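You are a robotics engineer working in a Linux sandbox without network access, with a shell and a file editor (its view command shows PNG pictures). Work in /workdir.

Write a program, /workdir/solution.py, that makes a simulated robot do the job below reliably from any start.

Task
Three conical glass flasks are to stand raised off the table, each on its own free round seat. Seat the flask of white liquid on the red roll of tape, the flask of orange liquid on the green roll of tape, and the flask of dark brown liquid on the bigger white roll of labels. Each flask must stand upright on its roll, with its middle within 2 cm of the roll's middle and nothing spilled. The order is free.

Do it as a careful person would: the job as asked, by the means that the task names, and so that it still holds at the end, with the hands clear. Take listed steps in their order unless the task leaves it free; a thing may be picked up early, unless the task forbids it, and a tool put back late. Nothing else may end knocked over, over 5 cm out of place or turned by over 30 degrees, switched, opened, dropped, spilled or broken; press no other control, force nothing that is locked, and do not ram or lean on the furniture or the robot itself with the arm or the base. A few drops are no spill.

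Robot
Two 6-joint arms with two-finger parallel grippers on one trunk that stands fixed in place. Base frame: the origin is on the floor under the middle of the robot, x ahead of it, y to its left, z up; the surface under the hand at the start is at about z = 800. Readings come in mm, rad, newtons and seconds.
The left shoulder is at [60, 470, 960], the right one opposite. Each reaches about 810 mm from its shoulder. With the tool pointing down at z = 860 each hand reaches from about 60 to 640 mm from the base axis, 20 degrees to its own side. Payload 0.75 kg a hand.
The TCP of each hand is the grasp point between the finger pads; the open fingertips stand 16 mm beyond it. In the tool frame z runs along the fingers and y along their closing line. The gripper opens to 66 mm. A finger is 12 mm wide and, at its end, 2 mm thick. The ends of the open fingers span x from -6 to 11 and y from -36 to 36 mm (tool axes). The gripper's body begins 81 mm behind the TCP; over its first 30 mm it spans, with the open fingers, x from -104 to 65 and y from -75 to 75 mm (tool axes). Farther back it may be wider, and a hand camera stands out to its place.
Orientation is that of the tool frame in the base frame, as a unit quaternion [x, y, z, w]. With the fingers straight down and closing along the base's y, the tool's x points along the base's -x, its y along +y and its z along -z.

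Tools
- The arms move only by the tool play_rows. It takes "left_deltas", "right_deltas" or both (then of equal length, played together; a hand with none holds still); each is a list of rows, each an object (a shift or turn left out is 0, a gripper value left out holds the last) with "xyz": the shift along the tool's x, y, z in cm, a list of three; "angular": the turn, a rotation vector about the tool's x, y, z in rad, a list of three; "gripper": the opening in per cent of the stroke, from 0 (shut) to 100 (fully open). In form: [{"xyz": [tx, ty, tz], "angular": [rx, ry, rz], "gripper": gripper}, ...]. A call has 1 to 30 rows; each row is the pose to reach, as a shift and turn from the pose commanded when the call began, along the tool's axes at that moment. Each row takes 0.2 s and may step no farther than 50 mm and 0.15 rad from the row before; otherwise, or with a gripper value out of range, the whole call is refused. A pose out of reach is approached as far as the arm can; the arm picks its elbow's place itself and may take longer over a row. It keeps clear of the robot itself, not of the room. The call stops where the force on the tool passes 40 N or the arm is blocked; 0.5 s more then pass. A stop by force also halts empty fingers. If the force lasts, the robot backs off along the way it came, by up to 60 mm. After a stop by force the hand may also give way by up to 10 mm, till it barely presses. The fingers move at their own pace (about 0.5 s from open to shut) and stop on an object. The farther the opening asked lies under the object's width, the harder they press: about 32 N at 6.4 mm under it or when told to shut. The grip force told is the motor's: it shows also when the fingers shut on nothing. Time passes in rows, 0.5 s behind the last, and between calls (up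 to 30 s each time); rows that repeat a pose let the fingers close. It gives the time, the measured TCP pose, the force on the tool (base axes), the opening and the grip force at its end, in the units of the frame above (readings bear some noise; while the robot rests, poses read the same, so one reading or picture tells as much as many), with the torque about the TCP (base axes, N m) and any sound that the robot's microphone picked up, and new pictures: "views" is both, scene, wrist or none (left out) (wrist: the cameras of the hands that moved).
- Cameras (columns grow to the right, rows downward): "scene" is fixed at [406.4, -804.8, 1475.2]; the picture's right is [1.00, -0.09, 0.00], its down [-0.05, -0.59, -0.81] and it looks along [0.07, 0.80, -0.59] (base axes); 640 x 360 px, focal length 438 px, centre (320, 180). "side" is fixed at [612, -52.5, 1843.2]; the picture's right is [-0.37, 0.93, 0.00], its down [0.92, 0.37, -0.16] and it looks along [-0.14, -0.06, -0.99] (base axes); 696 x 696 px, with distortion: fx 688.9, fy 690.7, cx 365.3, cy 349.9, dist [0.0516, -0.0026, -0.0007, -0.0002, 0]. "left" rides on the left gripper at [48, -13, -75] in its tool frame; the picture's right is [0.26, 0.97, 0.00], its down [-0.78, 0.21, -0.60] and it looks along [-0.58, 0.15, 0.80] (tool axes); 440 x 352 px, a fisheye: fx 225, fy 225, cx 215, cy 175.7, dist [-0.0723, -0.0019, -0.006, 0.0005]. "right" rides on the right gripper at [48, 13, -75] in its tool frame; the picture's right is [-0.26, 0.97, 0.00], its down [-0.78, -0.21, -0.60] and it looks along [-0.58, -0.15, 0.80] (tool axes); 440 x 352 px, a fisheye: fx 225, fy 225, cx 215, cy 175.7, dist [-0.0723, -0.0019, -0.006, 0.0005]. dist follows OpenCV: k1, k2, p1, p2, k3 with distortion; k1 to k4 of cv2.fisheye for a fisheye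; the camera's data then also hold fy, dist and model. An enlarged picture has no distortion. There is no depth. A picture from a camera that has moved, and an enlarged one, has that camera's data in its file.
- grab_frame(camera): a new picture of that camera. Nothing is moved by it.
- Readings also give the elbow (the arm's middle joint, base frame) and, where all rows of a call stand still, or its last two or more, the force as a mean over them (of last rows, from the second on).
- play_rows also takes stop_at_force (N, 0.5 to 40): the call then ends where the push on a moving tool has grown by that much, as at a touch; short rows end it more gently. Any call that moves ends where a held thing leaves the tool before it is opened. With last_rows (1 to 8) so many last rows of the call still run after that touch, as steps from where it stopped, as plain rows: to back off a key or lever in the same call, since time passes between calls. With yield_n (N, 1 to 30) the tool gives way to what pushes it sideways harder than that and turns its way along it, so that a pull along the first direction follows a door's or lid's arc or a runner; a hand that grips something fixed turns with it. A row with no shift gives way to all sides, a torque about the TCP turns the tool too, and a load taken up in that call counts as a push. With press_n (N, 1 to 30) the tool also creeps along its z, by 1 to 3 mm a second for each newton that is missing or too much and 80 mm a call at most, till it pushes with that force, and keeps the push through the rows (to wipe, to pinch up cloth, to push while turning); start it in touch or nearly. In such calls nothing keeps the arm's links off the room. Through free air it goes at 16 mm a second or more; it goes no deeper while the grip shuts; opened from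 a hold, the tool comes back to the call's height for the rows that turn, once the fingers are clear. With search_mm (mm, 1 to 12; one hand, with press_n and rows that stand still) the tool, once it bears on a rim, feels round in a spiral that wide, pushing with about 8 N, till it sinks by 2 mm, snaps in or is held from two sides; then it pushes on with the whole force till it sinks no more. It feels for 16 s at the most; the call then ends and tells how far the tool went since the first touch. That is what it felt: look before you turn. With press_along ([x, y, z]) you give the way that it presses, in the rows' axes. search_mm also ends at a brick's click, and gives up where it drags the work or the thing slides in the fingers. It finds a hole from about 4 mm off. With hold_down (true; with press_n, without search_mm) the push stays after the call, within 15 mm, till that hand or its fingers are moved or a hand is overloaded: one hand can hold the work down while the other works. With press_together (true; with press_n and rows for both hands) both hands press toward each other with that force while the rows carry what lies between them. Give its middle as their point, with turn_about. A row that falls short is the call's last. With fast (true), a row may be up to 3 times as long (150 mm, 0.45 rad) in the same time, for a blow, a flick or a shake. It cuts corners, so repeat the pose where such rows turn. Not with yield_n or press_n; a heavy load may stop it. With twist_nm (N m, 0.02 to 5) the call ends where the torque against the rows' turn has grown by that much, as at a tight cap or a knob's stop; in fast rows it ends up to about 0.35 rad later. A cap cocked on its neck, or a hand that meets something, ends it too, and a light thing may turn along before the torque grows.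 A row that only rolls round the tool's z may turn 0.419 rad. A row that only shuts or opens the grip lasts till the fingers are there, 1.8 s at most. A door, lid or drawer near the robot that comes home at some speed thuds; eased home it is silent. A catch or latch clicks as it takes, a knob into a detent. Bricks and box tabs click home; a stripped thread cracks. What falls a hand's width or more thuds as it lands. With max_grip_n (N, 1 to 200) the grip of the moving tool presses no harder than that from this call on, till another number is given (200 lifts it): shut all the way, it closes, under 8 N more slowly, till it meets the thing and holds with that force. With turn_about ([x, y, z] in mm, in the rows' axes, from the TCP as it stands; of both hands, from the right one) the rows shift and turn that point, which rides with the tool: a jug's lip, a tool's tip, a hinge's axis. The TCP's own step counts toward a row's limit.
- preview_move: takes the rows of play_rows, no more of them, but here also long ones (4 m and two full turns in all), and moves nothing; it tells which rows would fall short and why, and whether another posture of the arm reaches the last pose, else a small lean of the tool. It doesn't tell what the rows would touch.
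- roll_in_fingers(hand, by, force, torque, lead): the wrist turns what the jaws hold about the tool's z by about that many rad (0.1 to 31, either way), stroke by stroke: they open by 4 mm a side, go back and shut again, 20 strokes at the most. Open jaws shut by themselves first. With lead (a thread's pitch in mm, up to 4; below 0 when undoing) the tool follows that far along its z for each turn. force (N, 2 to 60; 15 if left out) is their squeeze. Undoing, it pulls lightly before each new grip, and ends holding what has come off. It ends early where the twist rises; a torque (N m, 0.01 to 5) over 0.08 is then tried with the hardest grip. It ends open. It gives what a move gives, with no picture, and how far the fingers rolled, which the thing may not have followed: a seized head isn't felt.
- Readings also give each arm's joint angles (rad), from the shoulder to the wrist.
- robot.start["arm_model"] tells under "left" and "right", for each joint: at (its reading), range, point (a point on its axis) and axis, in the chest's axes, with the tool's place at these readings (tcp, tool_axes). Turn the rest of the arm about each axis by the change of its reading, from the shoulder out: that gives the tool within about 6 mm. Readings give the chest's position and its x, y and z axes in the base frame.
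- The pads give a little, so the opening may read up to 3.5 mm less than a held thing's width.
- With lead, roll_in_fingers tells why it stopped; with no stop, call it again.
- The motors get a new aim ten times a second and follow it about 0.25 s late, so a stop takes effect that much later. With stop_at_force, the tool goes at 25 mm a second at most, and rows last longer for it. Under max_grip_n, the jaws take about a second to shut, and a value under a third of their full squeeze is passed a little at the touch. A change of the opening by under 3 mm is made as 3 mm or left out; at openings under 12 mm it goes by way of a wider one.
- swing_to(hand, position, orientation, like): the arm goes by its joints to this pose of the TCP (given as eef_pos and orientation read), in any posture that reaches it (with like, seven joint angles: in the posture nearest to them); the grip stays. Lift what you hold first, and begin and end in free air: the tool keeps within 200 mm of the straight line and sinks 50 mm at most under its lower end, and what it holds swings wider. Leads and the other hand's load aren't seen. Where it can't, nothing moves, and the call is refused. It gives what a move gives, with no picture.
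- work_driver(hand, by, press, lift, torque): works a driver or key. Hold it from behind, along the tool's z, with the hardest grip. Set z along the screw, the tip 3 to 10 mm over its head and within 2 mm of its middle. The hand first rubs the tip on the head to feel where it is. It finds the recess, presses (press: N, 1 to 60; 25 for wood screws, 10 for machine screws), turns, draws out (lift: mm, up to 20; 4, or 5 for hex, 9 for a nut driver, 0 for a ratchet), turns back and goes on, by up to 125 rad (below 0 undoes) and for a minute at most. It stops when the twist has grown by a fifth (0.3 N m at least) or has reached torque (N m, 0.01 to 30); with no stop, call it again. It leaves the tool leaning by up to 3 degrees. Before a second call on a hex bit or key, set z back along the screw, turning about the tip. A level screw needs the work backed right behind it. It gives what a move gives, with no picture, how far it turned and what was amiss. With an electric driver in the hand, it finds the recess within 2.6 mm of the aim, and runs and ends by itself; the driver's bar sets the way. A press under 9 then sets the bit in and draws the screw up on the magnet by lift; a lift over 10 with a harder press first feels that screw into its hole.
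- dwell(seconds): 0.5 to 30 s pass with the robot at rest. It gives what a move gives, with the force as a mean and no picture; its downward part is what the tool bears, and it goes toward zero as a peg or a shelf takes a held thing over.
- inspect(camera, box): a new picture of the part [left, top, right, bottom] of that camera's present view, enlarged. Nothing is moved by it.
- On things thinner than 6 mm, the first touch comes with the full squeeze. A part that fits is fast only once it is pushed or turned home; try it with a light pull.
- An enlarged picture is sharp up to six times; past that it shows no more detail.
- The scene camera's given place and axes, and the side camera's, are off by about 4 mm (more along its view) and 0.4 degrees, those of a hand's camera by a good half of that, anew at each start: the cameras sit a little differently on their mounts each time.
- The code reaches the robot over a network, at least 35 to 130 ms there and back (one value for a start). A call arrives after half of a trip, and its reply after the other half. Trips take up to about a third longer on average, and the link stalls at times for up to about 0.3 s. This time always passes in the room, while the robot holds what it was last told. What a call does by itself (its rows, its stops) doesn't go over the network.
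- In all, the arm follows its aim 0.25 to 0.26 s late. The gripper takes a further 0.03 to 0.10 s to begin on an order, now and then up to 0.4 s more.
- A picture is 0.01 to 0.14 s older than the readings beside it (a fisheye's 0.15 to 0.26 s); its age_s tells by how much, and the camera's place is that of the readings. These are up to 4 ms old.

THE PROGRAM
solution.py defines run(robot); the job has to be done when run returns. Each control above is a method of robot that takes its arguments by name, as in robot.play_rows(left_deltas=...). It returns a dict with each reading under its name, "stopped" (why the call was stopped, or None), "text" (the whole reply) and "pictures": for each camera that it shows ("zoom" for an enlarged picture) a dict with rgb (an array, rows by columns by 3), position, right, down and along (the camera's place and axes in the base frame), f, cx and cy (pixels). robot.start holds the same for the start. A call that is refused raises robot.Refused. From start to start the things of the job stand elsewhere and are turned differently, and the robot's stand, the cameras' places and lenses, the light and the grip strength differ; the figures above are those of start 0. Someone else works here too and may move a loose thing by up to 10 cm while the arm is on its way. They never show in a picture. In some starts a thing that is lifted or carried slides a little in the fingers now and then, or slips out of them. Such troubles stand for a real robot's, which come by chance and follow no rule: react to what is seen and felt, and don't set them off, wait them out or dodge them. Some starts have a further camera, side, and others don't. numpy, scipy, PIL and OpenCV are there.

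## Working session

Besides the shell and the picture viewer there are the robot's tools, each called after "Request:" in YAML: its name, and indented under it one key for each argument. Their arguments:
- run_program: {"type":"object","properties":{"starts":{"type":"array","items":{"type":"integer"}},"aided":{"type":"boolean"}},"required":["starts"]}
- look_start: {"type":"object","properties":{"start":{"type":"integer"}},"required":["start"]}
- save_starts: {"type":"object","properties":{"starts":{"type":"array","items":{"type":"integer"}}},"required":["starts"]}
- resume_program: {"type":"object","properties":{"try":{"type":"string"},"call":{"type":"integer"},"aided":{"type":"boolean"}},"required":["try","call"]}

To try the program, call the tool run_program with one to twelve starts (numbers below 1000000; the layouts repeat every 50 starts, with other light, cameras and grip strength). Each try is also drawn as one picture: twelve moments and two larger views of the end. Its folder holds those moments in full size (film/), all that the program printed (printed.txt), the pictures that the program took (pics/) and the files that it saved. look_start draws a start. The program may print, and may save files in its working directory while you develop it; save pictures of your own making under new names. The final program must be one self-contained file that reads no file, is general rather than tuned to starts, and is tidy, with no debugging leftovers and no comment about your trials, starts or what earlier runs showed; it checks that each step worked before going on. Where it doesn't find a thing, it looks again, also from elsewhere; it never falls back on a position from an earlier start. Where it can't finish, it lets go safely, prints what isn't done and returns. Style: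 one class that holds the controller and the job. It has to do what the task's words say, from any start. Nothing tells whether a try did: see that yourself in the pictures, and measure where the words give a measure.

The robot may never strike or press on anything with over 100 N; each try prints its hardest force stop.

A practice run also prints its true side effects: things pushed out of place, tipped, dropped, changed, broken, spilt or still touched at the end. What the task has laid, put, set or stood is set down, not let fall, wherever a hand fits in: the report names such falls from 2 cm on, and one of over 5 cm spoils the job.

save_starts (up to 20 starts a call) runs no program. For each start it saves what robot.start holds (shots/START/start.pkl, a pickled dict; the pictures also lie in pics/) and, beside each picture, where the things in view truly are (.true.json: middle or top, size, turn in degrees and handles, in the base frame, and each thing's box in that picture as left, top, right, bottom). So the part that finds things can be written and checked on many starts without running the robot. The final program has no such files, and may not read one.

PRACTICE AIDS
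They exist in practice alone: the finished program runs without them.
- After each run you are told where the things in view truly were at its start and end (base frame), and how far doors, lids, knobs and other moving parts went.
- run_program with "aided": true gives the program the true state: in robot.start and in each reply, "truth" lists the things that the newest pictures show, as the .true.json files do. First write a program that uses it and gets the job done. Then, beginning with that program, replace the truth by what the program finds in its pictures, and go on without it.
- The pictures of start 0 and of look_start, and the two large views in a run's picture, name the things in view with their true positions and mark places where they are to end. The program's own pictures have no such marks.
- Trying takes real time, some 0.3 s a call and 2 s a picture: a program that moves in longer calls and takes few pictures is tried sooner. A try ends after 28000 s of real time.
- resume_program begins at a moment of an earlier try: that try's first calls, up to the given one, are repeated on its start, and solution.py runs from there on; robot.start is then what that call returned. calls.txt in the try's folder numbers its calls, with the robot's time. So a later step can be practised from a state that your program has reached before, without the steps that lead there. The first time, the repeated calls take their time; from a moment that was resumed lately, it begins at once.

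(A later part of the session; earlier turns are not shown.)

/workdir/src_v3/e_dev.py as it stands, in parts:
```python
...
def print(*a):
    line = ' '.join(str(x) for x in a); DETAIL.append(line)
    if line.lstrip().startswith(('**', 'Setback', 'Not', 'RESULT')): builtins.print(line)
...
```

View /tmp/f6636.png

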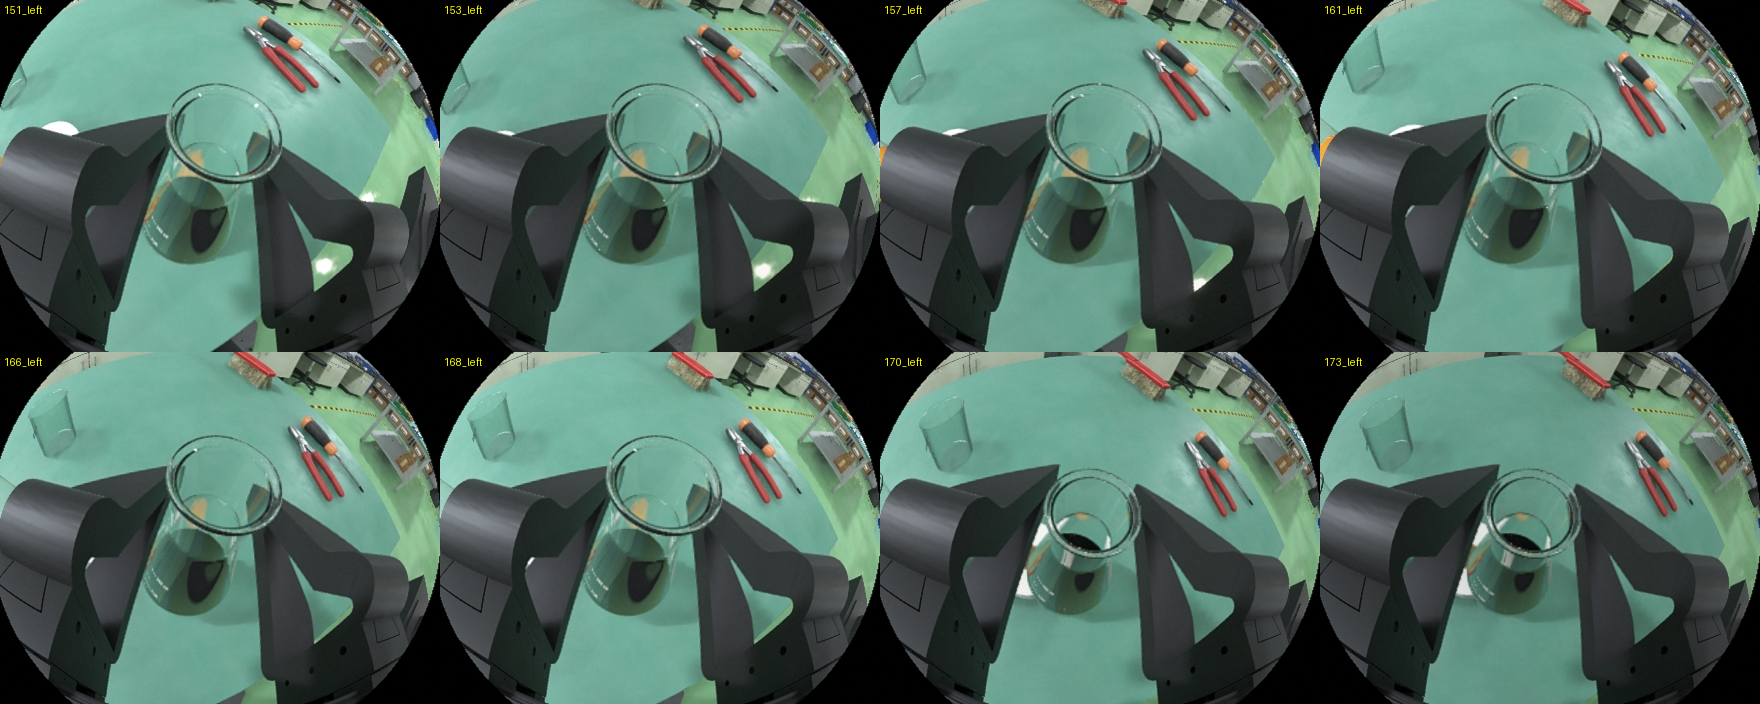

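View /tmp/f6636s.png

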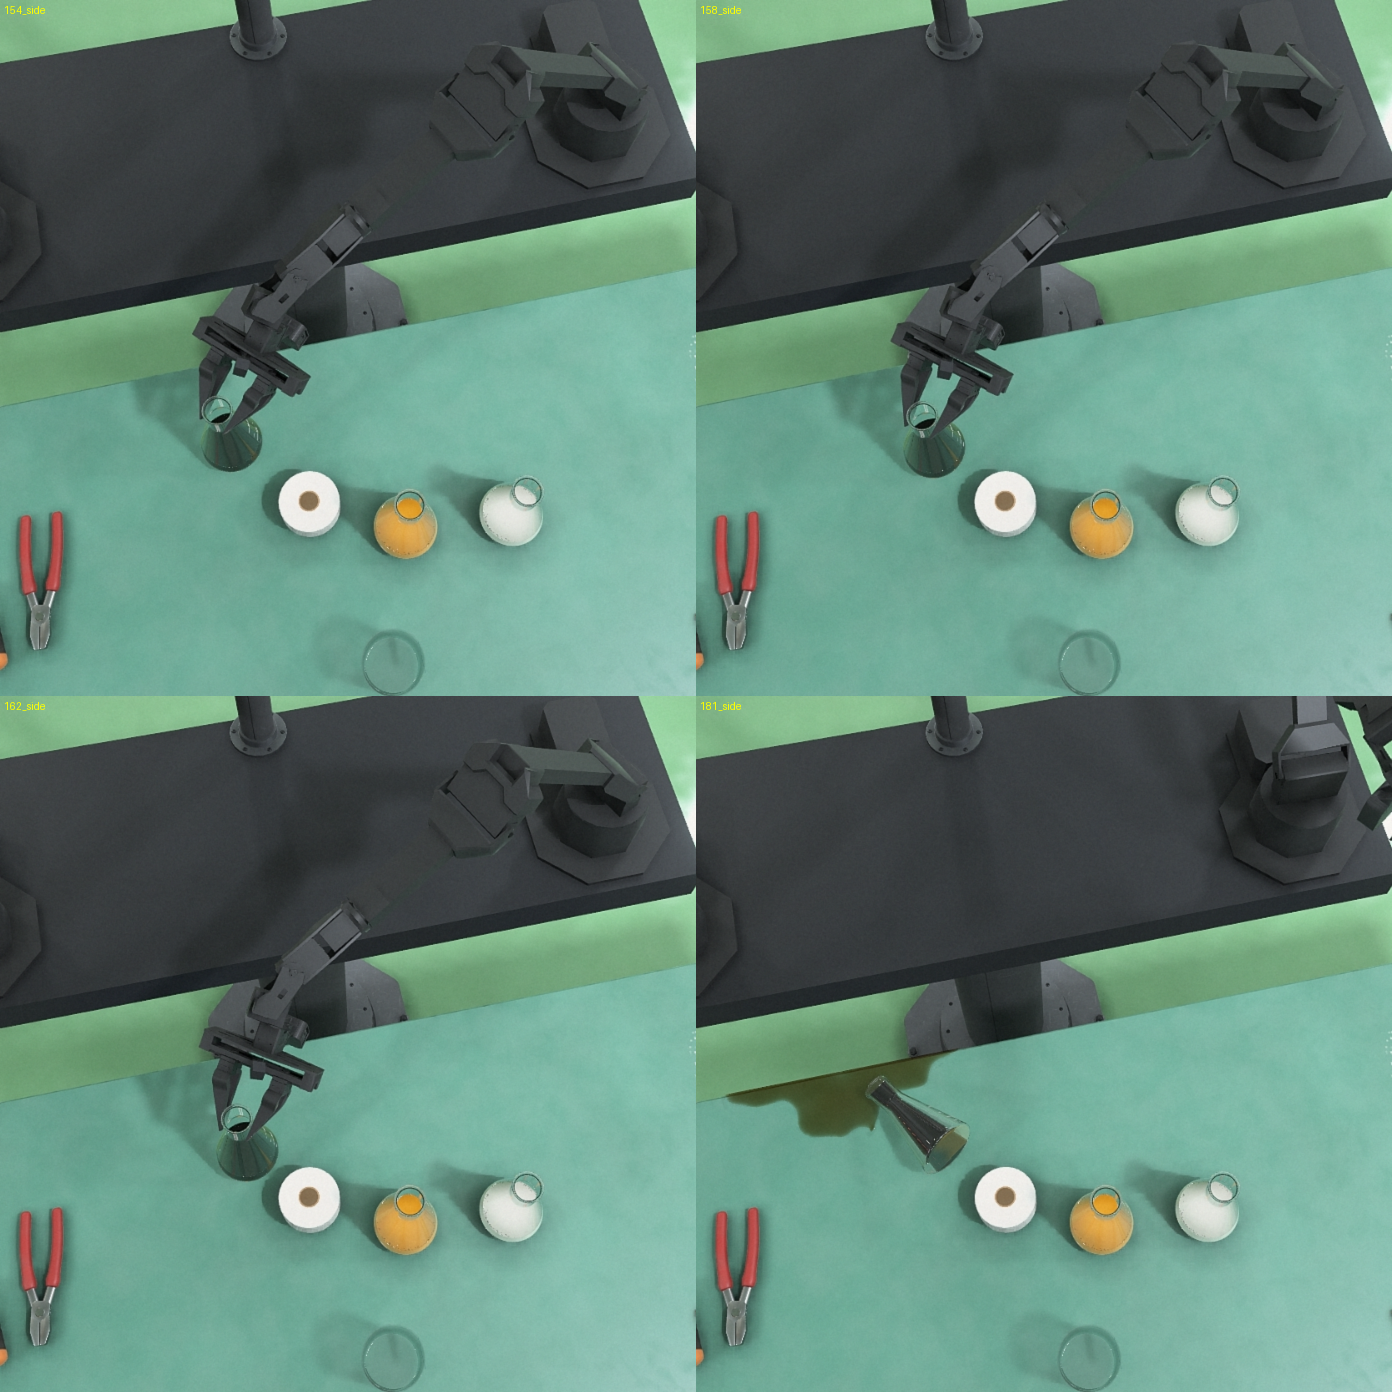

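```bash
cd /workdir && cp solution.py final_v4.py && cp -r src src_v4 && cat replay2.py | head -40; grep -l "slid\|left the tool\|do not hold" runs/*/printed.txt | while read f; do echo "== $f"; grep -h "SLID\|INJECT\|Setback\|STOP\|RESULT" $f | cut -c1-200; done | head -230
```

```text
import sys,glob,json,os,cv2,numpy as np
import solution as S
np.set_printoptions(precision=0,suppress=True,linewidth=200)
d='runs/022_start3335/pics/'
class J(S.FlaskSeater):
    def __init__(s): s.places={}; s.held=None; s.rested={'dark','orange'}
def load(f):
    p=json.load(open(f[:-4]+'.json')); p['rgb']=cv2.imread(f)[:,:,::-1]; return p
j=J(); j.places={k:np.array(v,float) for k,v in dict(white=(420,150,800),orange=(533,-78,819),dark=(674,-98,840),red=(691,105,800),green=(536,-80,800),label=(673,-96,800)).items()}
A=sorted(glob.glob(d+'*_side.png')); B=sorted(glob.glob(d+'*_scene.png'))
for a,b in zip(A,B):
    k=int(os.path.basename(a)[:3])
    if not 125<=k<=215: continue
    j.held='white' if k>=148 else None
    old=dict(j.places); V=[S.make_view(load(a)),S.make_view(load(b))]
    m=j.survey(V)
    print(k,'missing',m,[(n,old[n],j.places[n]) for n in j.moved_since(old)])
== runs/006_start0/printed.txt
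   STOP 19.9 None [('left_mean force', [-4.66, 8.95, 2.72]), ('right_mean force', [5.95, -0.58, 2.41])]
   STOP 23.6 stopped in row 3 (left hand): the held thing left the tool; the commanded pose is now the measured one [('stopped in row 3 (left hand)', 'the held thing left the tool; the commanded pose 
   STOP 25.0 stopped in row 1 (left hand): the held thing left the tool; the commanded pose is now the measured one [('stopped in row 1 (left hand)', 'the held thing left the tool; the commanded pose 
   STOP 44.6 None [('left_mean force', [2.48, -1.94, -0.08]), ('right_mean force', [-0.61, -0.2, -0.46])]
   STOP 63.8 None [('left_mean force', [5.36, -2.22, 2.07]), ('right_mean force', [-5.87, -8.84, 2.45])]
   STOP 83.9 None [('left_mean force', [2.92, -0.88, 0.41]), ('right_mean force', [19.57, 19.55, -1.25])]
   STOP 105.8 None [('left_mean force', [1.54, -0.39, -0.18]), ('right_mean force', [-7.99, -8.31, 1.51])]
   STOP 130.7 None [('left_mean force', [0.77, -0.23, -0.06]), ('right_mean force', [7.08, 3.94, 3.39])]
== runs/007_start0/printed.txt
  ** STOP 69.1 stopped in row 2 (right hand): the held thing left the tool; the commanded pose is now the measured one [('stopped in row 2 (right hand)', 'the held thing left the tool; the commanded p
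RESULT white: 2 (est 3) z 19 tilt 0; orange: 2 (est 2) z 19 tilt 0; dark: 1 (est 1) z 40 tilt 0; t 150.0
== runs/007_start1/printed.txt
RESULT white: 4 (est 1) z 19 tilt 0; orange: 1 (est 1) z 19 tilt 0; dark: 2 (est 2) z 40 tilt 0; t 124.8
== runs/007_start3/printed.txt
RESULT white: 5 (est 4) z 19 tilt 0; orange: 2 (est 3) z 19 tilt 0; dark: 5 (est 5) z 40 tilt 0; t 122.8
== runs/008_start10/printed.txt
  ** STOP 106.3 stopped in row 7 (right hand): the held thing left the tool; the commanded pose is now the measured one [('stopped in row 7 (right hand)', 'the held thing left the tool; the commanded 
  ** STOP 137.4 stopped in row 10 (right hand): the held thing left the tool; the commanded pose is now the measured one [('stopped in row 10 (right hand)', 'the held thing left the tool; the commande
RESULT white: 3 (est 2) z 19 tilt 0; orange: 2 (est 3) z 19 tilt 0; dark: 174 (est 28) z -42 tilt 99; t 316.9
== runs/008_start15/printed.txt
  ** STOP 104.9 stopped in row 2 (right hand): the held thing left the tool; the commanded pose is now the measured one [('stopped in row 2 (right hand)', 'the held thing left the tool; the commanded 
  ** STOP 130.9 stopped in row 7 (right hand): the held thing left the tool; the commanded pose is now the measured one [('stopped in row 7 (right hand)', 'the held thing left the tool; the commanded 
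RESULT white: 6 (est 4) z 19 tilt 0; orange: 8 (est 5) z 19 tilt 0; dark: 4 (est 3) z 40 tilt 0; t 176.6
== runs/008_start16/printed.txt
  ** STOP 102.0 stopped in row 1 (right hand): the held thing left the tool; the commanded pose is now the measured one [('stopped in row 1 (right hand)', 'the held thing left the tool; the commanded 
RESULT white: 2 (est 0) z 19 tilt 0; orange: 0 (est 1) z 19 tilt 0; dark: 1 (est 5) z 40 tilt 0; t 143.6
== runs/008_start7/printed.txt
  ** SLID dark [ 2.1 -3.2 -7. ] t 62.3
  ** STOP 102.6 stopped in row 7 (right hand): the held thing left the tool; the commanded pose is now the measured one [('stopped in row 7 (right hand)', 'the held thing left the tool; the commanded 
  ** STOP 131.0 stopped in row 5 (right hand): the held thing left the tool; the commanded pose is now the measured one [('stopped in row 5 (right hand)', 'the held thing left the tool; the commanded 
RESULT white: 2 (est 0) z 19 tilt 0; orange: 5 (est 5) z 19 tilt 0; dark: 9 (est 8) z 40 tilt 0; t 172.3
== runs/008_start8/printed.txt
  ** STOP 76.1 None [('heard', 'thud')]
  ** STOP 199.2 stopped in row 3 (right hand): the held thing left the tool; the commanded pose is now the measured one [('stopped in row 3 (right hand)', 'the held thing left the tool; the commanded 
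RESULT white: 307 (est 203) z -842 tilt 99; orange: 5 (est 2) z 19 tilt 0; dark: 1 (est 3) z 40 tilt 0; t 307.1
== runs/009_start15/printed.txt
  ** STOP 85.0 stopped in row 1 (left hand): the held thing left the tool; the commanded pose is now the measured one [('stopped in row 1 (left hand)', 'the held thing left the tool; the commanded pos
RESULT white: 6 (est 5) z 19 tilt 0; orange: 4 (est 3) z 19 tilt 0; dark: 10 (est 11) z 40 tilt 0; t 206.9
== runs/011_start23/printed.txt
  ** SLID dark [-17.2  -0.2  11.6] t 72.9
Setback of the right hand: the flask has slid in the fingers
  ** SLID dark [ 8.3 -2.2  5.8] t 138.6
RESULT white: 4 (est 2) z 19 tilt 0; orange: 3 (est 5) z 19 tilt 0; dark: 1 (est 2) z 40 tilt 0; t 163.0
== runs/011_start27/printed.txt
  ** SLID orange [-15.7  -0.3  11.4] t 30.4
Setback of the right hand: the flask has slid in the fingers
  ** SLID orange [-20.2  -2.3  14.2] t 61.9
Setback of the right hand: the flask has slid in the fingers
  ** SLID orange [-18.5  -0.3   6.6] t 93.3
Setback of the right hand: the flask has slid in the fingers
  ** SLID white [-11.    0.4   7.4] t 161.9
Setback of the left hand: the flask has slid in the fingers
  ** SLID dark [-10.4  -0.2   6.5] t 226.4
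Setback of the right hand: the flask has slid in the fingers
RESULT white: 2 (est 3) z 19 tilt 0; orange: 1 (est 3) z 19 tilt 0; dark: 2 (est 2) z 40 tilt 0; t 275.5
== runs/011_start7/printed.txt
  ** SLID orange [-1.4 -3.2 -7.6] t 103.2
  ** SLID orange [-7.8  0.   4.7] t 105.4
Setback of the right hand: the flask has slid in the fingers
RESULT white: 7 (est 3) z 19 tilt 0; orange: 2 (est 1) z 19 tilt 0; dark: 7 (est 5) z 40 tilt 0; t 158.6
== runs/012_start17/printed.txt
  ** INJECT slip white row 1 t 36.5
Setback of the left hand: the fingers do not hold the neck
  ** INJECT slip orange row 2 t 115.7
  ** SLID orange [-18.4  -0.1   3.4] t 117.6
Setback of the left hand: the flask has slid in the fingers
  ** INJECT slip dark row 0 t 199.8
Setback of the right hand: the fingers do not hold the neck
Setback of the right hand: the flask of dark brown liquid is not where it was
Setback of the right hand: the flask of dark brown liquid is not where it was
Setback of the right hand: the flask of dark brown liquid is not where it was
Setback of the right hand: the flask of dark brown liquid is not where it was
Setback of the right hand: the flask of dark brown liquid is not where it was
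RESULT white: 4 (est 3) z 19 tilt 0; orange: 2 (est 3) z 19 tilt 0; dark: 158 (est 32) z -42 tilt 99; t 273.0
== runs/012_start18/printed.txt
  ** INJECT slip white row 0 t 37.1
Setback of the left hand: the fingers do not hold the neck
  ** SLID white [-25.2   0.1  11.8] t 67.2
Setback of the left hand: the flask has slid in the fingers
Setback of the left hand: there is no free spot for the flask
Setback of the left hand: there is no free spot for the flask
  ** INJECT slip orange row 2 t 149.2
Setback of the right hand: the fingers do not hold the neck
  ** SLID dark [-13.8  -0.2   6.9] t 179.1
Setback of the right hand: the flask has slid in the fingers
  ** INJECT slip dark row 1 t 211.6
Setback of the right hand: the fingers do not hold the neck
RESULT white: 5 (est 2) z 19 tilt 0; orange: 86 (est 86) z 0 tilt 0; dark: 4 (est 4) z 40 tilt 0; t 260.9
== runs/012_start20/printed.txt
  ** INJECT slip white row 0 t 36.1
Setback of the left hand: the fingers do not hold the neck
  ** INJECT slip orange row 1 t 116.8
Setback of the left hand: the fingers do not hold the neck
  ** INJECT slip dark row 0 t 158.6
Setback of the right hand: the fingers do not hold the neck
  ** SLID dark [ 7.2 -0.6 -2.1] t 224.1
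RESULT white: 2 (est 1) z 19 tilt 0; orange: 1 (est 4) z 19 tilt 0; dark: 3 (est 1) z 40 tilt 0; t 246.5
== runs/012_start21/printed.txt
  ** INJECT slip white row 2 t 36.6
Setback of the left hand: the fingers do not hold the neck
  ** SLID orange [-19.8   0.4   1.6] t 75.1
Setback of the right hand: the flask has slid in the fingers
  ** INJECT slip orange row 1 t 113.9
Setback of the right hand: the fingers do not hold the neck
  ** INJECT slip dark row 0 t 237.4
Setback of the right hand: the fingers do not hold the neck
RESULT white: 1 (est 3) z 19 tilt 0; orange: 2 (est 1) z 19 tilt 0; dark: 3 (est 4) z 40 tilt 0; t 287.1
== runs/013_start28/printed.txt
  ** SLID white [-18.1   0.3   6.7] t 28.1
Setback of the left hand: the flask has slid in the fingers
  ** SLID dark [-17.3   0.    5.1] t 134.6
Setback of the right hand: the flask has slid in the fingers
  ** SLID dark [ 2.9 -0.2 -7.2] t 135.8
RESULT white: 4 (est 1) z 19 tilt 0; orange: 5 (est 2) z 19 tilt 0; dark: 6 (est 5) z 40 tilt 0; t 183.7
== runs/013_start32/printed.txt
  ** SLID white [-17.6  -0.3  -0.6] t 27.9
Setback of the left hand: the flask has slid in the fingers
RESULT white: 5 (est 1) z 19 tilt 0; orange: 3 (est 2) z 19 tilt 0; dark: 4 (est 2) z 40 tilt 0; t 153.1
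== runs/013_start33/printed.txt
  ** SLID dark [-20.1  -0.9   6.7] t 70.3
Setback of the right hand: the flask has slid in the fingers
  ** SLID dark [-11.9  -0.3   6.9] t 98.4
Setback of the right hand: the flask has slid in the fingers
RESULT white: 4 (est 3) z 19 tilt 0; orange: 7 (est 6) z 19 tilt 0; dark: 1 (est 3) z 40 tilt 0; t 183.2
== runs/013_start35/printed.txt
  ** SLID orange [-11.    0.7   4. ] t 118.5
Setback of the right hand: the flask has slid in the fingers
  ** SLID orange [-17.5  -0.2   9.1] t 152.6
Setback of the right hand: the flask has slid in the fingers
RESULT white: 2 (est 4) z 19 tilt 0; orange: 3 (est 4) z 19 tilt 0; dark: 2 (est 4) z 40 tilt 0; t 206.6
== runs/014_start37/printed.txt
  ** INJECT move white [81.4 -3.5  0. ]
Setback of the left hand: the flask of white liquid has moved
  ** INJECT move green [ 42.9 -40.3   0.5]
Setback of the right hand: the green tape has moved
Setback of the right hand: there is no way to the green tape
  ** SLID orange [-16.5  -0.8   8.8] t 109.8
Setback of the left hand: the flask has slid in the fingers
  ** INJECT move dark [ 73.  -18.7   0. ]
Setback of the right hand: the flask of dark brown liquid has moved
RESULT white: 2 (est 2) z 19 tilt 0; orange: 2 (est 2) z 19 tilt 0; dark: 6 (est 5) z 40 tilt 0; t 205.6
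== runs/016_start141/printed.txt
Setback of the left hand: the flask has slid in the fingers
Setback of the right hand: the flask has slid in the fingers
== runs/017_start1201/printed.txt
Setback of the left hand: the flask has slid in the fingers
Setback of the left hand: the flask has slid in the fingers
== runs/017_start1202/printed.txt
Setback of the left hand: the flask has slid in the fingers
== runs/017_start1206/printed.txt
Setback of the right hand: the flask has slid in the fingers
== runs/017_start1210/printed.txt
Setback of the left hand: the flask has slid in the fingers
Setback of the left hand: the flask has slid in the fingers
== runs/017_start1213/printed.txt
Setback of the left hand: the flask has slid in the fingers
== runs/018_start1/printed.txt
  ** INJECT slip white to 41 row 0 t 36.2
Setback of the left hand: the fingers do not hold the neck
  ** INJECT slip white to 0 row 1 t 77.0
  ** SLID white [-18.3  -0.1   7.8] t 78.6
Setback of the left hand: the flask has slid in the fingers
  ** INJECT slip orange to 41 row 1 t 168.0
Setback of the left hand: the fingers do not hold the neck
  ** INJECT slip orange to 0 row 0 t 210.8
  ** SLID orange [-18.4   0.8  12. ] t 214.6
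Setback of the left hand: the flask has slid in the fingers
  ** INJECT slip dark to 46 row 1 t 309.7
Setback of the right hand: the fingers do not hold the neck
  ** INJECT slip dark to 0 row 1 t 348.4
  ** SLID dark [-17.8   0.4   8.1] t 353.7
Setback of the right hand: the flask has slid in the fingers
RESULT white: 4 (est 2) z 19 tilt 0; orange: 3 (est 2) z 19 tilt 0; dark: 2 (est 3) z 40 tilt 0; t 415.7
== runs/018_start17/printed.txt
  ** INJECT slip white to 41 row 1 t 36.6
Setback of the left hand: the fingers do not hold the neck
  ** SLID white [ 1.4 -0.6 -6.9] t 62.3
  ** INJECT slip white to 0 row 0 t 70.9
  ** SLID white [-14.3   0.3   7.6] t 72.8
Setback of the left hand: the flask has slid in the fingers
  ** INJECT slip orange to 41 row 1 t 153.9
Setback of the left hand: the fingers do not hold the neck
  ** INJECT slip orange to 0 row 0 t 193.2
  ** SLID orange [-16.3   0.3   7.8] t 195.1
Setback of the left hand: the flask has slid in the fingers
  ** INJECT slip dark to 46 row 0 t 284.4
Setback of the right hand: the fingers do not hold the neck
Setback of the right hand: the flask of dark brown liquid is not where it was
Setback of the right hand: the flask of dark brown liquid is not where it was
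Setback of the right hand: the flask of dark brown liquid is not where it was
Setback of the right hand: the flask of dark brown liquid is not where it was
Setback of the right hand: the flask of dark brown liquid is not where it was
RESULT white: 2 (est 2) z 19 tilt 0; orange: 2 (est 3) z 19 tilt 0; dark: 171 (est 33) z -42 tilt 99; t 371.3
== runs/018_start18/printed.txt
  ** INJECT slip white to 41 row 0 t 36.3
Setback of the left hand: the fingers do not hold the neck
  ** INJECT slip white to 0 row 0 t 73.4
  ** SLID white [-14.3   0.6   6.5] t 76.5
Setback of the left hand: the flask has slid in the fingers
  ** SLID white [-16.9  -0.1   7.3] t 121.2
Setback of the left hand: the flask has slid in the fingers
  ** INJECT slip orange to 41 row 0 t 198.8
Setback of the left hand: the fingers do not hold the neck
  ** INJECT slip orange to 0 row 0 t 238.2
  ** SLID orange [-15.9  -0.2   3.6] t 239.9
Setback of the left hand: the flask has slid in the fingers
  ** SLID dark [-25.5  -0.1   6. ] t 320.3
Setback of the right hand: the flask has slid in the fingers
  ** SLID dark [-15.5   0.3   0.4] t 350.9
Setback of the right hand: the flask has slid in the fingers
  ** INJECT slip dark to 45 row 1 t 385.2
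Setback of the right hand: the fingers do not hold the neck
  ** SLID dark [10.9  4.8  4. ] t 412.5
  ** INJECT slip dark to 0 row 0 t 423.3
  ** SLID dark [-13.6  -0.1   8.1] t 427.5
Setback of the right hand: the flask has slid in the fingers
  ** SLID dark [9.2 0.8 8.6] t 460.6
RESULT white: 2 (est 3) z 19 tilt 0; orange: 4 (est 4) z 19 tilt 0; dark: 1 (est 1) z 40 tilt 0; t 485.3
== runs/018_start20/printed.txt
  ** INJECT slip white to 41 row 1 t 35.1
Setback of the left hand: the fingers do not hold the neck
  ** INJECT slip white to 0 row 0 t 71.9
  ** SLID white [-18.6   0.4  10.9] t 77.0
Setback of the left hand: the flask has slid in the fingers
  ** INJECT slip orange to 41 row 1 t 166.4
Setback of the right hand: the fingers do not hold the neck
  ** INJECT slip orange to 0 row 1 t 208.1
  ** SLID orange [-19.4  -0.2   9.6] t 213.6
Setback of the right hand: the flask has slid in the fingers
```

```bash
cd /workdir && cat > solution.py <<'EOF'
import numpy as np
from scipy.spatial.transform import Rotation
np.set_printoptions(precision=1, suppress=True, linewidth=200)
def tell(robot, tag):
    r = robot.grab_frame(camera='side')
    print(tag, 'tcp', r['left_eef_pos'], 'w', r['left_gripper_width'], 'gf', r['left_grip_force'], 'F', r['left_wrist_force'],
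          [(t['name'][:5], t['centre'], t.get('tilt')) for t in r.get('truth', []) if t['name'] in ('conical flask', 'label roll') and t['centre'][1] < 0])
    robot.grab_frame(camera='left'); robot.grab_frame(camera='scene')
    return r
def run(robot):
    r = tell(robot, 'start')
    R = Rotation.from_quat(r['left_orientation']).as_matrix()
    def go(d, g=None, n=3):
        rows = [dict(xyz=(R.T @ np.array(d) / 10 * (i + 1) / n).tolist(), **({} if g is None else dict(gripper=g))) for i in range(n)]
        out = robot.play_rows(left_deltas=rows); print('  stopped', out['stopped']); return tell(robot, f'{d} {g}')
    w = r['left_gripper_width']
    go([0, 0, 0], (w + 5) / .66, 2)
    go([0, 0, -12]); go([0, 0, -8]); go([0, 0, -6])
    go([0, 0, 0], 0, 2)
    go([0, 0, 20]); go([0, 0, 10])
EOF
```

```text
(no output)
```

Request:
resume_program:
  try: "025_start6636"
  call: 155
  aided: true

```text
start 6636: the program crashed; ended at 138 s after 1 calls; force stops 0; side effects: conical flask is still touched; picture: runs/026_start6636/film.png
truly, at the start (base frame, mm): conical flask middle [420.0, 150.0, 872.0], turned 180.0 degrees; insulating tape middle [598.0, 193.0, 809.0], turned -108.0 degrees; conical flask middle [420.0, 0.0, 872.0], turned 180.0 degrees; insulating tape middle [584.0, 56.0, 809.0], turned 144.0 degrees; conical flask middle [420.0, -150.0, 872.0], turned 180.0 degrees; label roll middle [531.0, -62.0, 820.0], turned 0.0 degrees
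truly, at the end (base frame, mm): conical flask middle [600.0, 195.0, 891.0], turned -169.0 degrees; conical flask middle [587.0, 55.0, 891.0], turned -166.0 degrees; conical flask middle [497.0, -88.0, 915.0], turned -165.0 degrees; label roll middle [531.0, -62.0, 820.0], turned 0.0 degrees; glass beaker middle [750.0, 0.0, 850.0], turned 180.0 degrees; pliers middle [550.0, -428.0, 808.0], turned -5.0 degrees; cross screwdriver middle [550.0, -500.0, 815.0], turned -170.0 degrees
Traceback (most recent call last):
  File "solution.py", line 11, in run
    r = tell(robot, 'start')
  File "solution.py", line 6, in tell
    print(tag, 'tcp', r['left_eef_pos'], 'w', r['left_gripper_width'], 'gf', r['left_grip_force'], 'F', r['left_wrist_force'],
                      ~^^^^^^^^^^^^^^^^
KeyError: 'left_eef_pos'
```

```bash
cd /workdir && python - <<'EOF'
s=open('solution.py').read()
s=s.replace("def tell(robot, tag):\n    r = robot.grab_frame(camera='side')\n","def tell(robot, tag, r):\n    tr = robot.grab_frame(camera='side')\n").replace("r.get('truth'","tr.get('truth'")
s=s.replace("tell(robot, 'start')","tell(robot, 'start', robot.dwell(seconds=0.5))").replace("tell(robot, f'{d} {g}')","tell(robot, f'{d} {g}', out)")
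open('solution.py','w').write(s)
EOF
```

```text
(no output)
```

Request:
resume_program:
  try: "025_start6636"
  call: 155
  aided: true

```text
start 6636: the program ran to its end; ended at 152 s after 32 calls; force stops 0; side effects: conical flask is still touched; picture: runs/027_start6636/film.png
truly, at the start (base frame, mm): conical flask middle [420.0, 150.0, 872.0], turned 180.0 degrees; insulating tape middle [598.0, 193.0, 809.0], turned -108.0 degrees; conical flask middle [420.0, 0.0, 872.0], turned 180.0 degrees; insulating tape middle [584.0, 56.0, 809.0], turned 144.0 degrees; conical flask middle [420.0, -150.0, 872.0], turned 180.0 degrees; label roll middle [531.0, -62.0, 820.0], turned 0.0 degrees
truly, at the end (base frame, mm): conical flask middle [600.0, 195.0, 891.0], turned -169.0 degrees; conical flask middle [587.0, 55.0, 891.0], turned -166.0 degrees; conical flask middle [496.0, -86.0, 918.0], turned -166.0 degrees; label roll middle [531.0, -62.0, 820.0], turned 0.0 degrees; glass beaker middle [750.0, 0.0, 850.0], turned 180.0 degrees; pliers middle [550.0, -428.0, 808.0], turned -5.0 degrees; cross screwdriver middle [550.0, -500.0, 815.0], turned -170.0 degrees
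start tcp [503.7, -76.5, 980.7] w 34.5 gf 29.6 F [4.4, -7.7, 0.0] [('conic', [496.0, -88.0, 915.0], 3), ('label', [531.0, -62.0, 820.0], 0)]
  stopped None
[0, 0, 0] 59.848484848484844 tcp [504.4, -75.8, 981.4] w 39.6 gf 0.1 F [2.9, -4.9, 1.2] [('conic', [497.0, -89.0, 913.0], 2), ('label', [531.0, -62.0, 820.0], 0)]
  stopped None
[0, 0, -12] None tcp [504.8, -77.1, 982.3] w 39.6 gf 0.0 F [8.6, -15.3, 0.0] [('conic', [497.0, -89.0, 913.0], 1), ('label', [531.0, -62.0, 820.0], 0)]
  stopped None
[0, 0, -8] None tcp [504.7, -77.2, 980.7] w 39.6 gf 0.0 F [7.6, -13.6, 1.4] [('conic', [497.0, -89.0, 913.0], 1), ('label', [531.0, -62.0, 820.0], 0)]
  stopped None
[0, 0, -6] None tcp [504.4, -76.5, 977.7] w 39.6 gf 0.1 F [5.4, -11.6, 2.7] [('conic', [497.0, -89.0, 913.0], 1), ('label', [531.0, -62.0, 820.0], 0)]
  stopped None
[0, 0, 0] 0 tcp [504.3, -76.5, 977.5] w 35.7 gf 29.8 F [-1.6, 4.1, -0.1] [('conic', [498.0, -88.0, 914.0], 2), ('label', [531.0, -62.0, 820.0], 0)]
  stopped None
[0, 0, 20] None tcp [502.9, -75.9, 976.9] w 35.7 gf 30.3 F [-2.7, 3.8, -7.3] [('conic', [496.0, -86.0, 913.0], 1), ('label', [531.0, -62.0, 820.0], 0)]
  stopped None
[0, 0, 10] None tcp [503.2, -76.0, 981.5] w 35.7 gf 30.5 F [-1.5, 1.7, -9.2] [('conic', [496.0, -86.0, 918.0], 1), ('label', [531.0, -62.0, 820.0], 0)]
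```

```bash
cd /workdir && cat > solution.py <<'EOF'
import numpy as np
from scipy.spatial.transform import Rotation
np.set_printoptions(precision=1, suppress=True, linewidth=200)
def tell(robot, tag, r):
    tr = robot.grab_frame(camera='side')
    print(tag, 't', r['clock'], 'tcp', r['left_eef_pos'], 'w', r['left_gripper_width'], 'gf', r['left_grip_force'], 'F', r['left_wrist_force'],
          [(t['name'][:5], t['centre'], t.get('tilt')) for t in tr.get('truth', []) if t['name'] in ('conical flask', 'label roll') and t['centre'][1] < 0])
    robot.grab_frame(camera='left')
    return r
def run(robot):
    r = tell(robot, 'start', robot.dwell(seconds=0.5))
    R = Rotation.from_quat(r['left_orientation']).as_matrix()
    def go(d, g=None, n=3, **kw):
        rows = [dict(xyz=(R.T @ np.array(d) / 10 * (i + 1) / n).tolist(), **({} if g is None else dict(gripper=g))) for i in range(n)]
        out = robot.play_rows(left_deltas=rows, **kw)
        if out['stopped']: print('  stopped', out['stopped'])
        return tell(robot, f'{d} {g} {kw}', out)
    z = r['left_eef_pos'][2]
    go([0, 0, -20]); go([0, 0, -6]); 
    o = go([0, 0, 0], 0, 2, max_grip_n=2)
    for _ in range(7):
        if o['left_eef_pos'][2] < z - 18: break
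        o = go([0, 0, -6])
    go([0, 0, 0], 0, 2, max_grip_n=200)
    go([0, 0, 30]); go([0, 0, 15]); go([0, 0, 10])
EOF
```

```text
(no output)
```

Request:
resume_program:
  try: "025_start6636"
  call: 155
  aided: true

```text
start 6636: the program ran to its end; ended at 160 s after 42 calls; force stops 0; side effects: conical flask is still touched; picture: runs/028_start6636/film.png
truly, at the start (base frame, mm): conical flask middle [420.0, 150.0, 872.0], turned 180.0 degrees; insulating tape middle [598.0, 193.0, 809.0], turned -108.0 degrees; conical flask middle [420.0, 0.0, 872.0], turned 180.0 degrees; insulating tape middle [584.0, 56.0, 809.0], turned 144.0 degrees; conical flask middle [420.0, -150.0, 872.0], turned 180.0 degrees; label roll middle [531.0, -62.0, 820.0], turned 0.0 degrees
truly, at the end (base frame, mm): conical flask middle [600.0, 195.0, 891.0], turned -169.0 degrees; conical flask middle [587.0, 55.0, 891.0], turned -166.0 degrees; conical flask middle [496.0, -84.0, 913.0], turned -159.0 degrees; label roll middle [531.0, -62.0, 820.0], turned 0.0 degrees; glass beaker middle [750.0, 0.0, 850.0], turned 180.0 degrees; pliers middle [550.0, -428.0, 808.0], turned -5.0 degrees; cross screwdriver middle [550.0, -500.0, 815.0], turned -170.0 degrees
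start t 139.0 tcp [503.7, -76.5, 980.7] w 34.5 gf 29.6 F [4.4, -7.7, 0.0] [('conic', [496.0, -88.0, 915.0], 3), ('label', [531.0, -62.0, 820.0], 0)]
[0, 0, -20] None {} t 140.6 tcp [505.5, -76.5, 980.6] w 34.5 gf 29.5 F [6.3, -11.3, 1.1] [('conic', [498.0, -88.0, 915.0], 4), ('label', [531.0, -62.0, 820.0], 0)]
[0, 0, -6] None {} t 142.2 tcp [506.0, -76.9, 980.5] w 34.5 gf 30.0 F [5.3, -10.4, 4.5] [('conic', [498.0, -89.0, 915.0], 4), ('label', [531.0, -62.0, 820.0], 0)]
[0, 0, 0] 0 {'max_grip_n': 2} t 143.5 tcp [505.9, -77.5, 980.2] w 34.8 gf 4.2 F [5.8, -11.0, 3.4] [('conic', [498.0, -89.0, 914.0], 3), ('label', [531.0, -62.0, 820.0], 0)]
[0, 0, -6] None {} t 145.6 tcp [504.9, -77.8, 978.5] w 34.8 gf 2.3 F [1.8, -3.9, 2.2] [('conic', [498.0, -89.0, 914.0], 3), ('label', [531.0, -62.0, 820.0], 0)]
[0, 0, -6] None {} t 147.1 tcp [505.5, -77.4, 978.0] w 34.8 gf 2.3 F [4.0, -7.0, 5.7] [('conic', [498.0, -89.0, 914.0], 3), ('label', [531.0, -62.0, 820.0], 0)]
[0, 0, -6] None {} t 148.6 tcp [505.8, -77.9, 977.3] w 34.8 gf 2.7 F [1.6, -4.9, 6.9] [('conic', [498.0, -89.0, 914.0], 3), ('label', [531.0, -62.0, 820.0], 0)]
[0, 0, -6] None {} t 150.2 tcp [505.9, -78.4, 971.2] w 34.8 gf 1.9 F [2.1, -3.2, 5.6] [('conic', [499.0, -89.0, 914.0], 3), ('label', [531.0, -62.0, 820.0], 0)]
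[0, 0, -6] None {} t 151.9 tcp [506.5, -78.9, 963.6] w 34.5 gf 1.8 F [-1.3, -1.1, 6.7] [('conic', [500.0, -90.0, 913.0], 2), ('label', [531.0, -62.0, 820.0], 0)]
[0, 0, -6] None {} t 153.5 tcp [506.5, -79.5, 959.5] w 34.8 gf 1.6 F [1.6, -4.1, 7.1] [('conic', [501.0, -91.0, 913.0], 1), ('label', [531.0, -62.0, 820.0], 0)]
[0, 0, 0] 0 {'max_grip_n': 200} t 154.8 tcp [506.5, -79.7, 958.6] w 33.6 gf 27.9 F [0.7, -2.6, 6.4] [('conic', [501.0, -91.0, 913.0], 1), ('label', [531.0, -62.0, 820.0], 0)]
[0, 0, 30] None {} t 156.4 tcp [504.1, -77.9, 958.2] w 33.6 gf 26.4 F [-1.1, 1.6, -4.4] [('conic', [498.0, -88.0, 912.0], 1), ('label', [531.0, -62.0, 820.0], 0)]
[0, 0, 15] None {} t 157.9 tcp [503.2, -75.8, 958.3] w 33.6 gf 26.7 F [-0.2, 0.5, -8.8] [('conic', [497.0, -84.0, 913.0], 1), ('label', [531.0, -62.0, 820.0], 0)]
[0, 0, 10] None {} t 159.4 tcp [503.1, -75.7, 968.7] w 34.5 gf 0.4 F [1.4, -1.7, -7.9] [('conic', [496.0, -84.0, 913.0], 1), ('label', [531.0, -62.0, 820.0], 0)]
```

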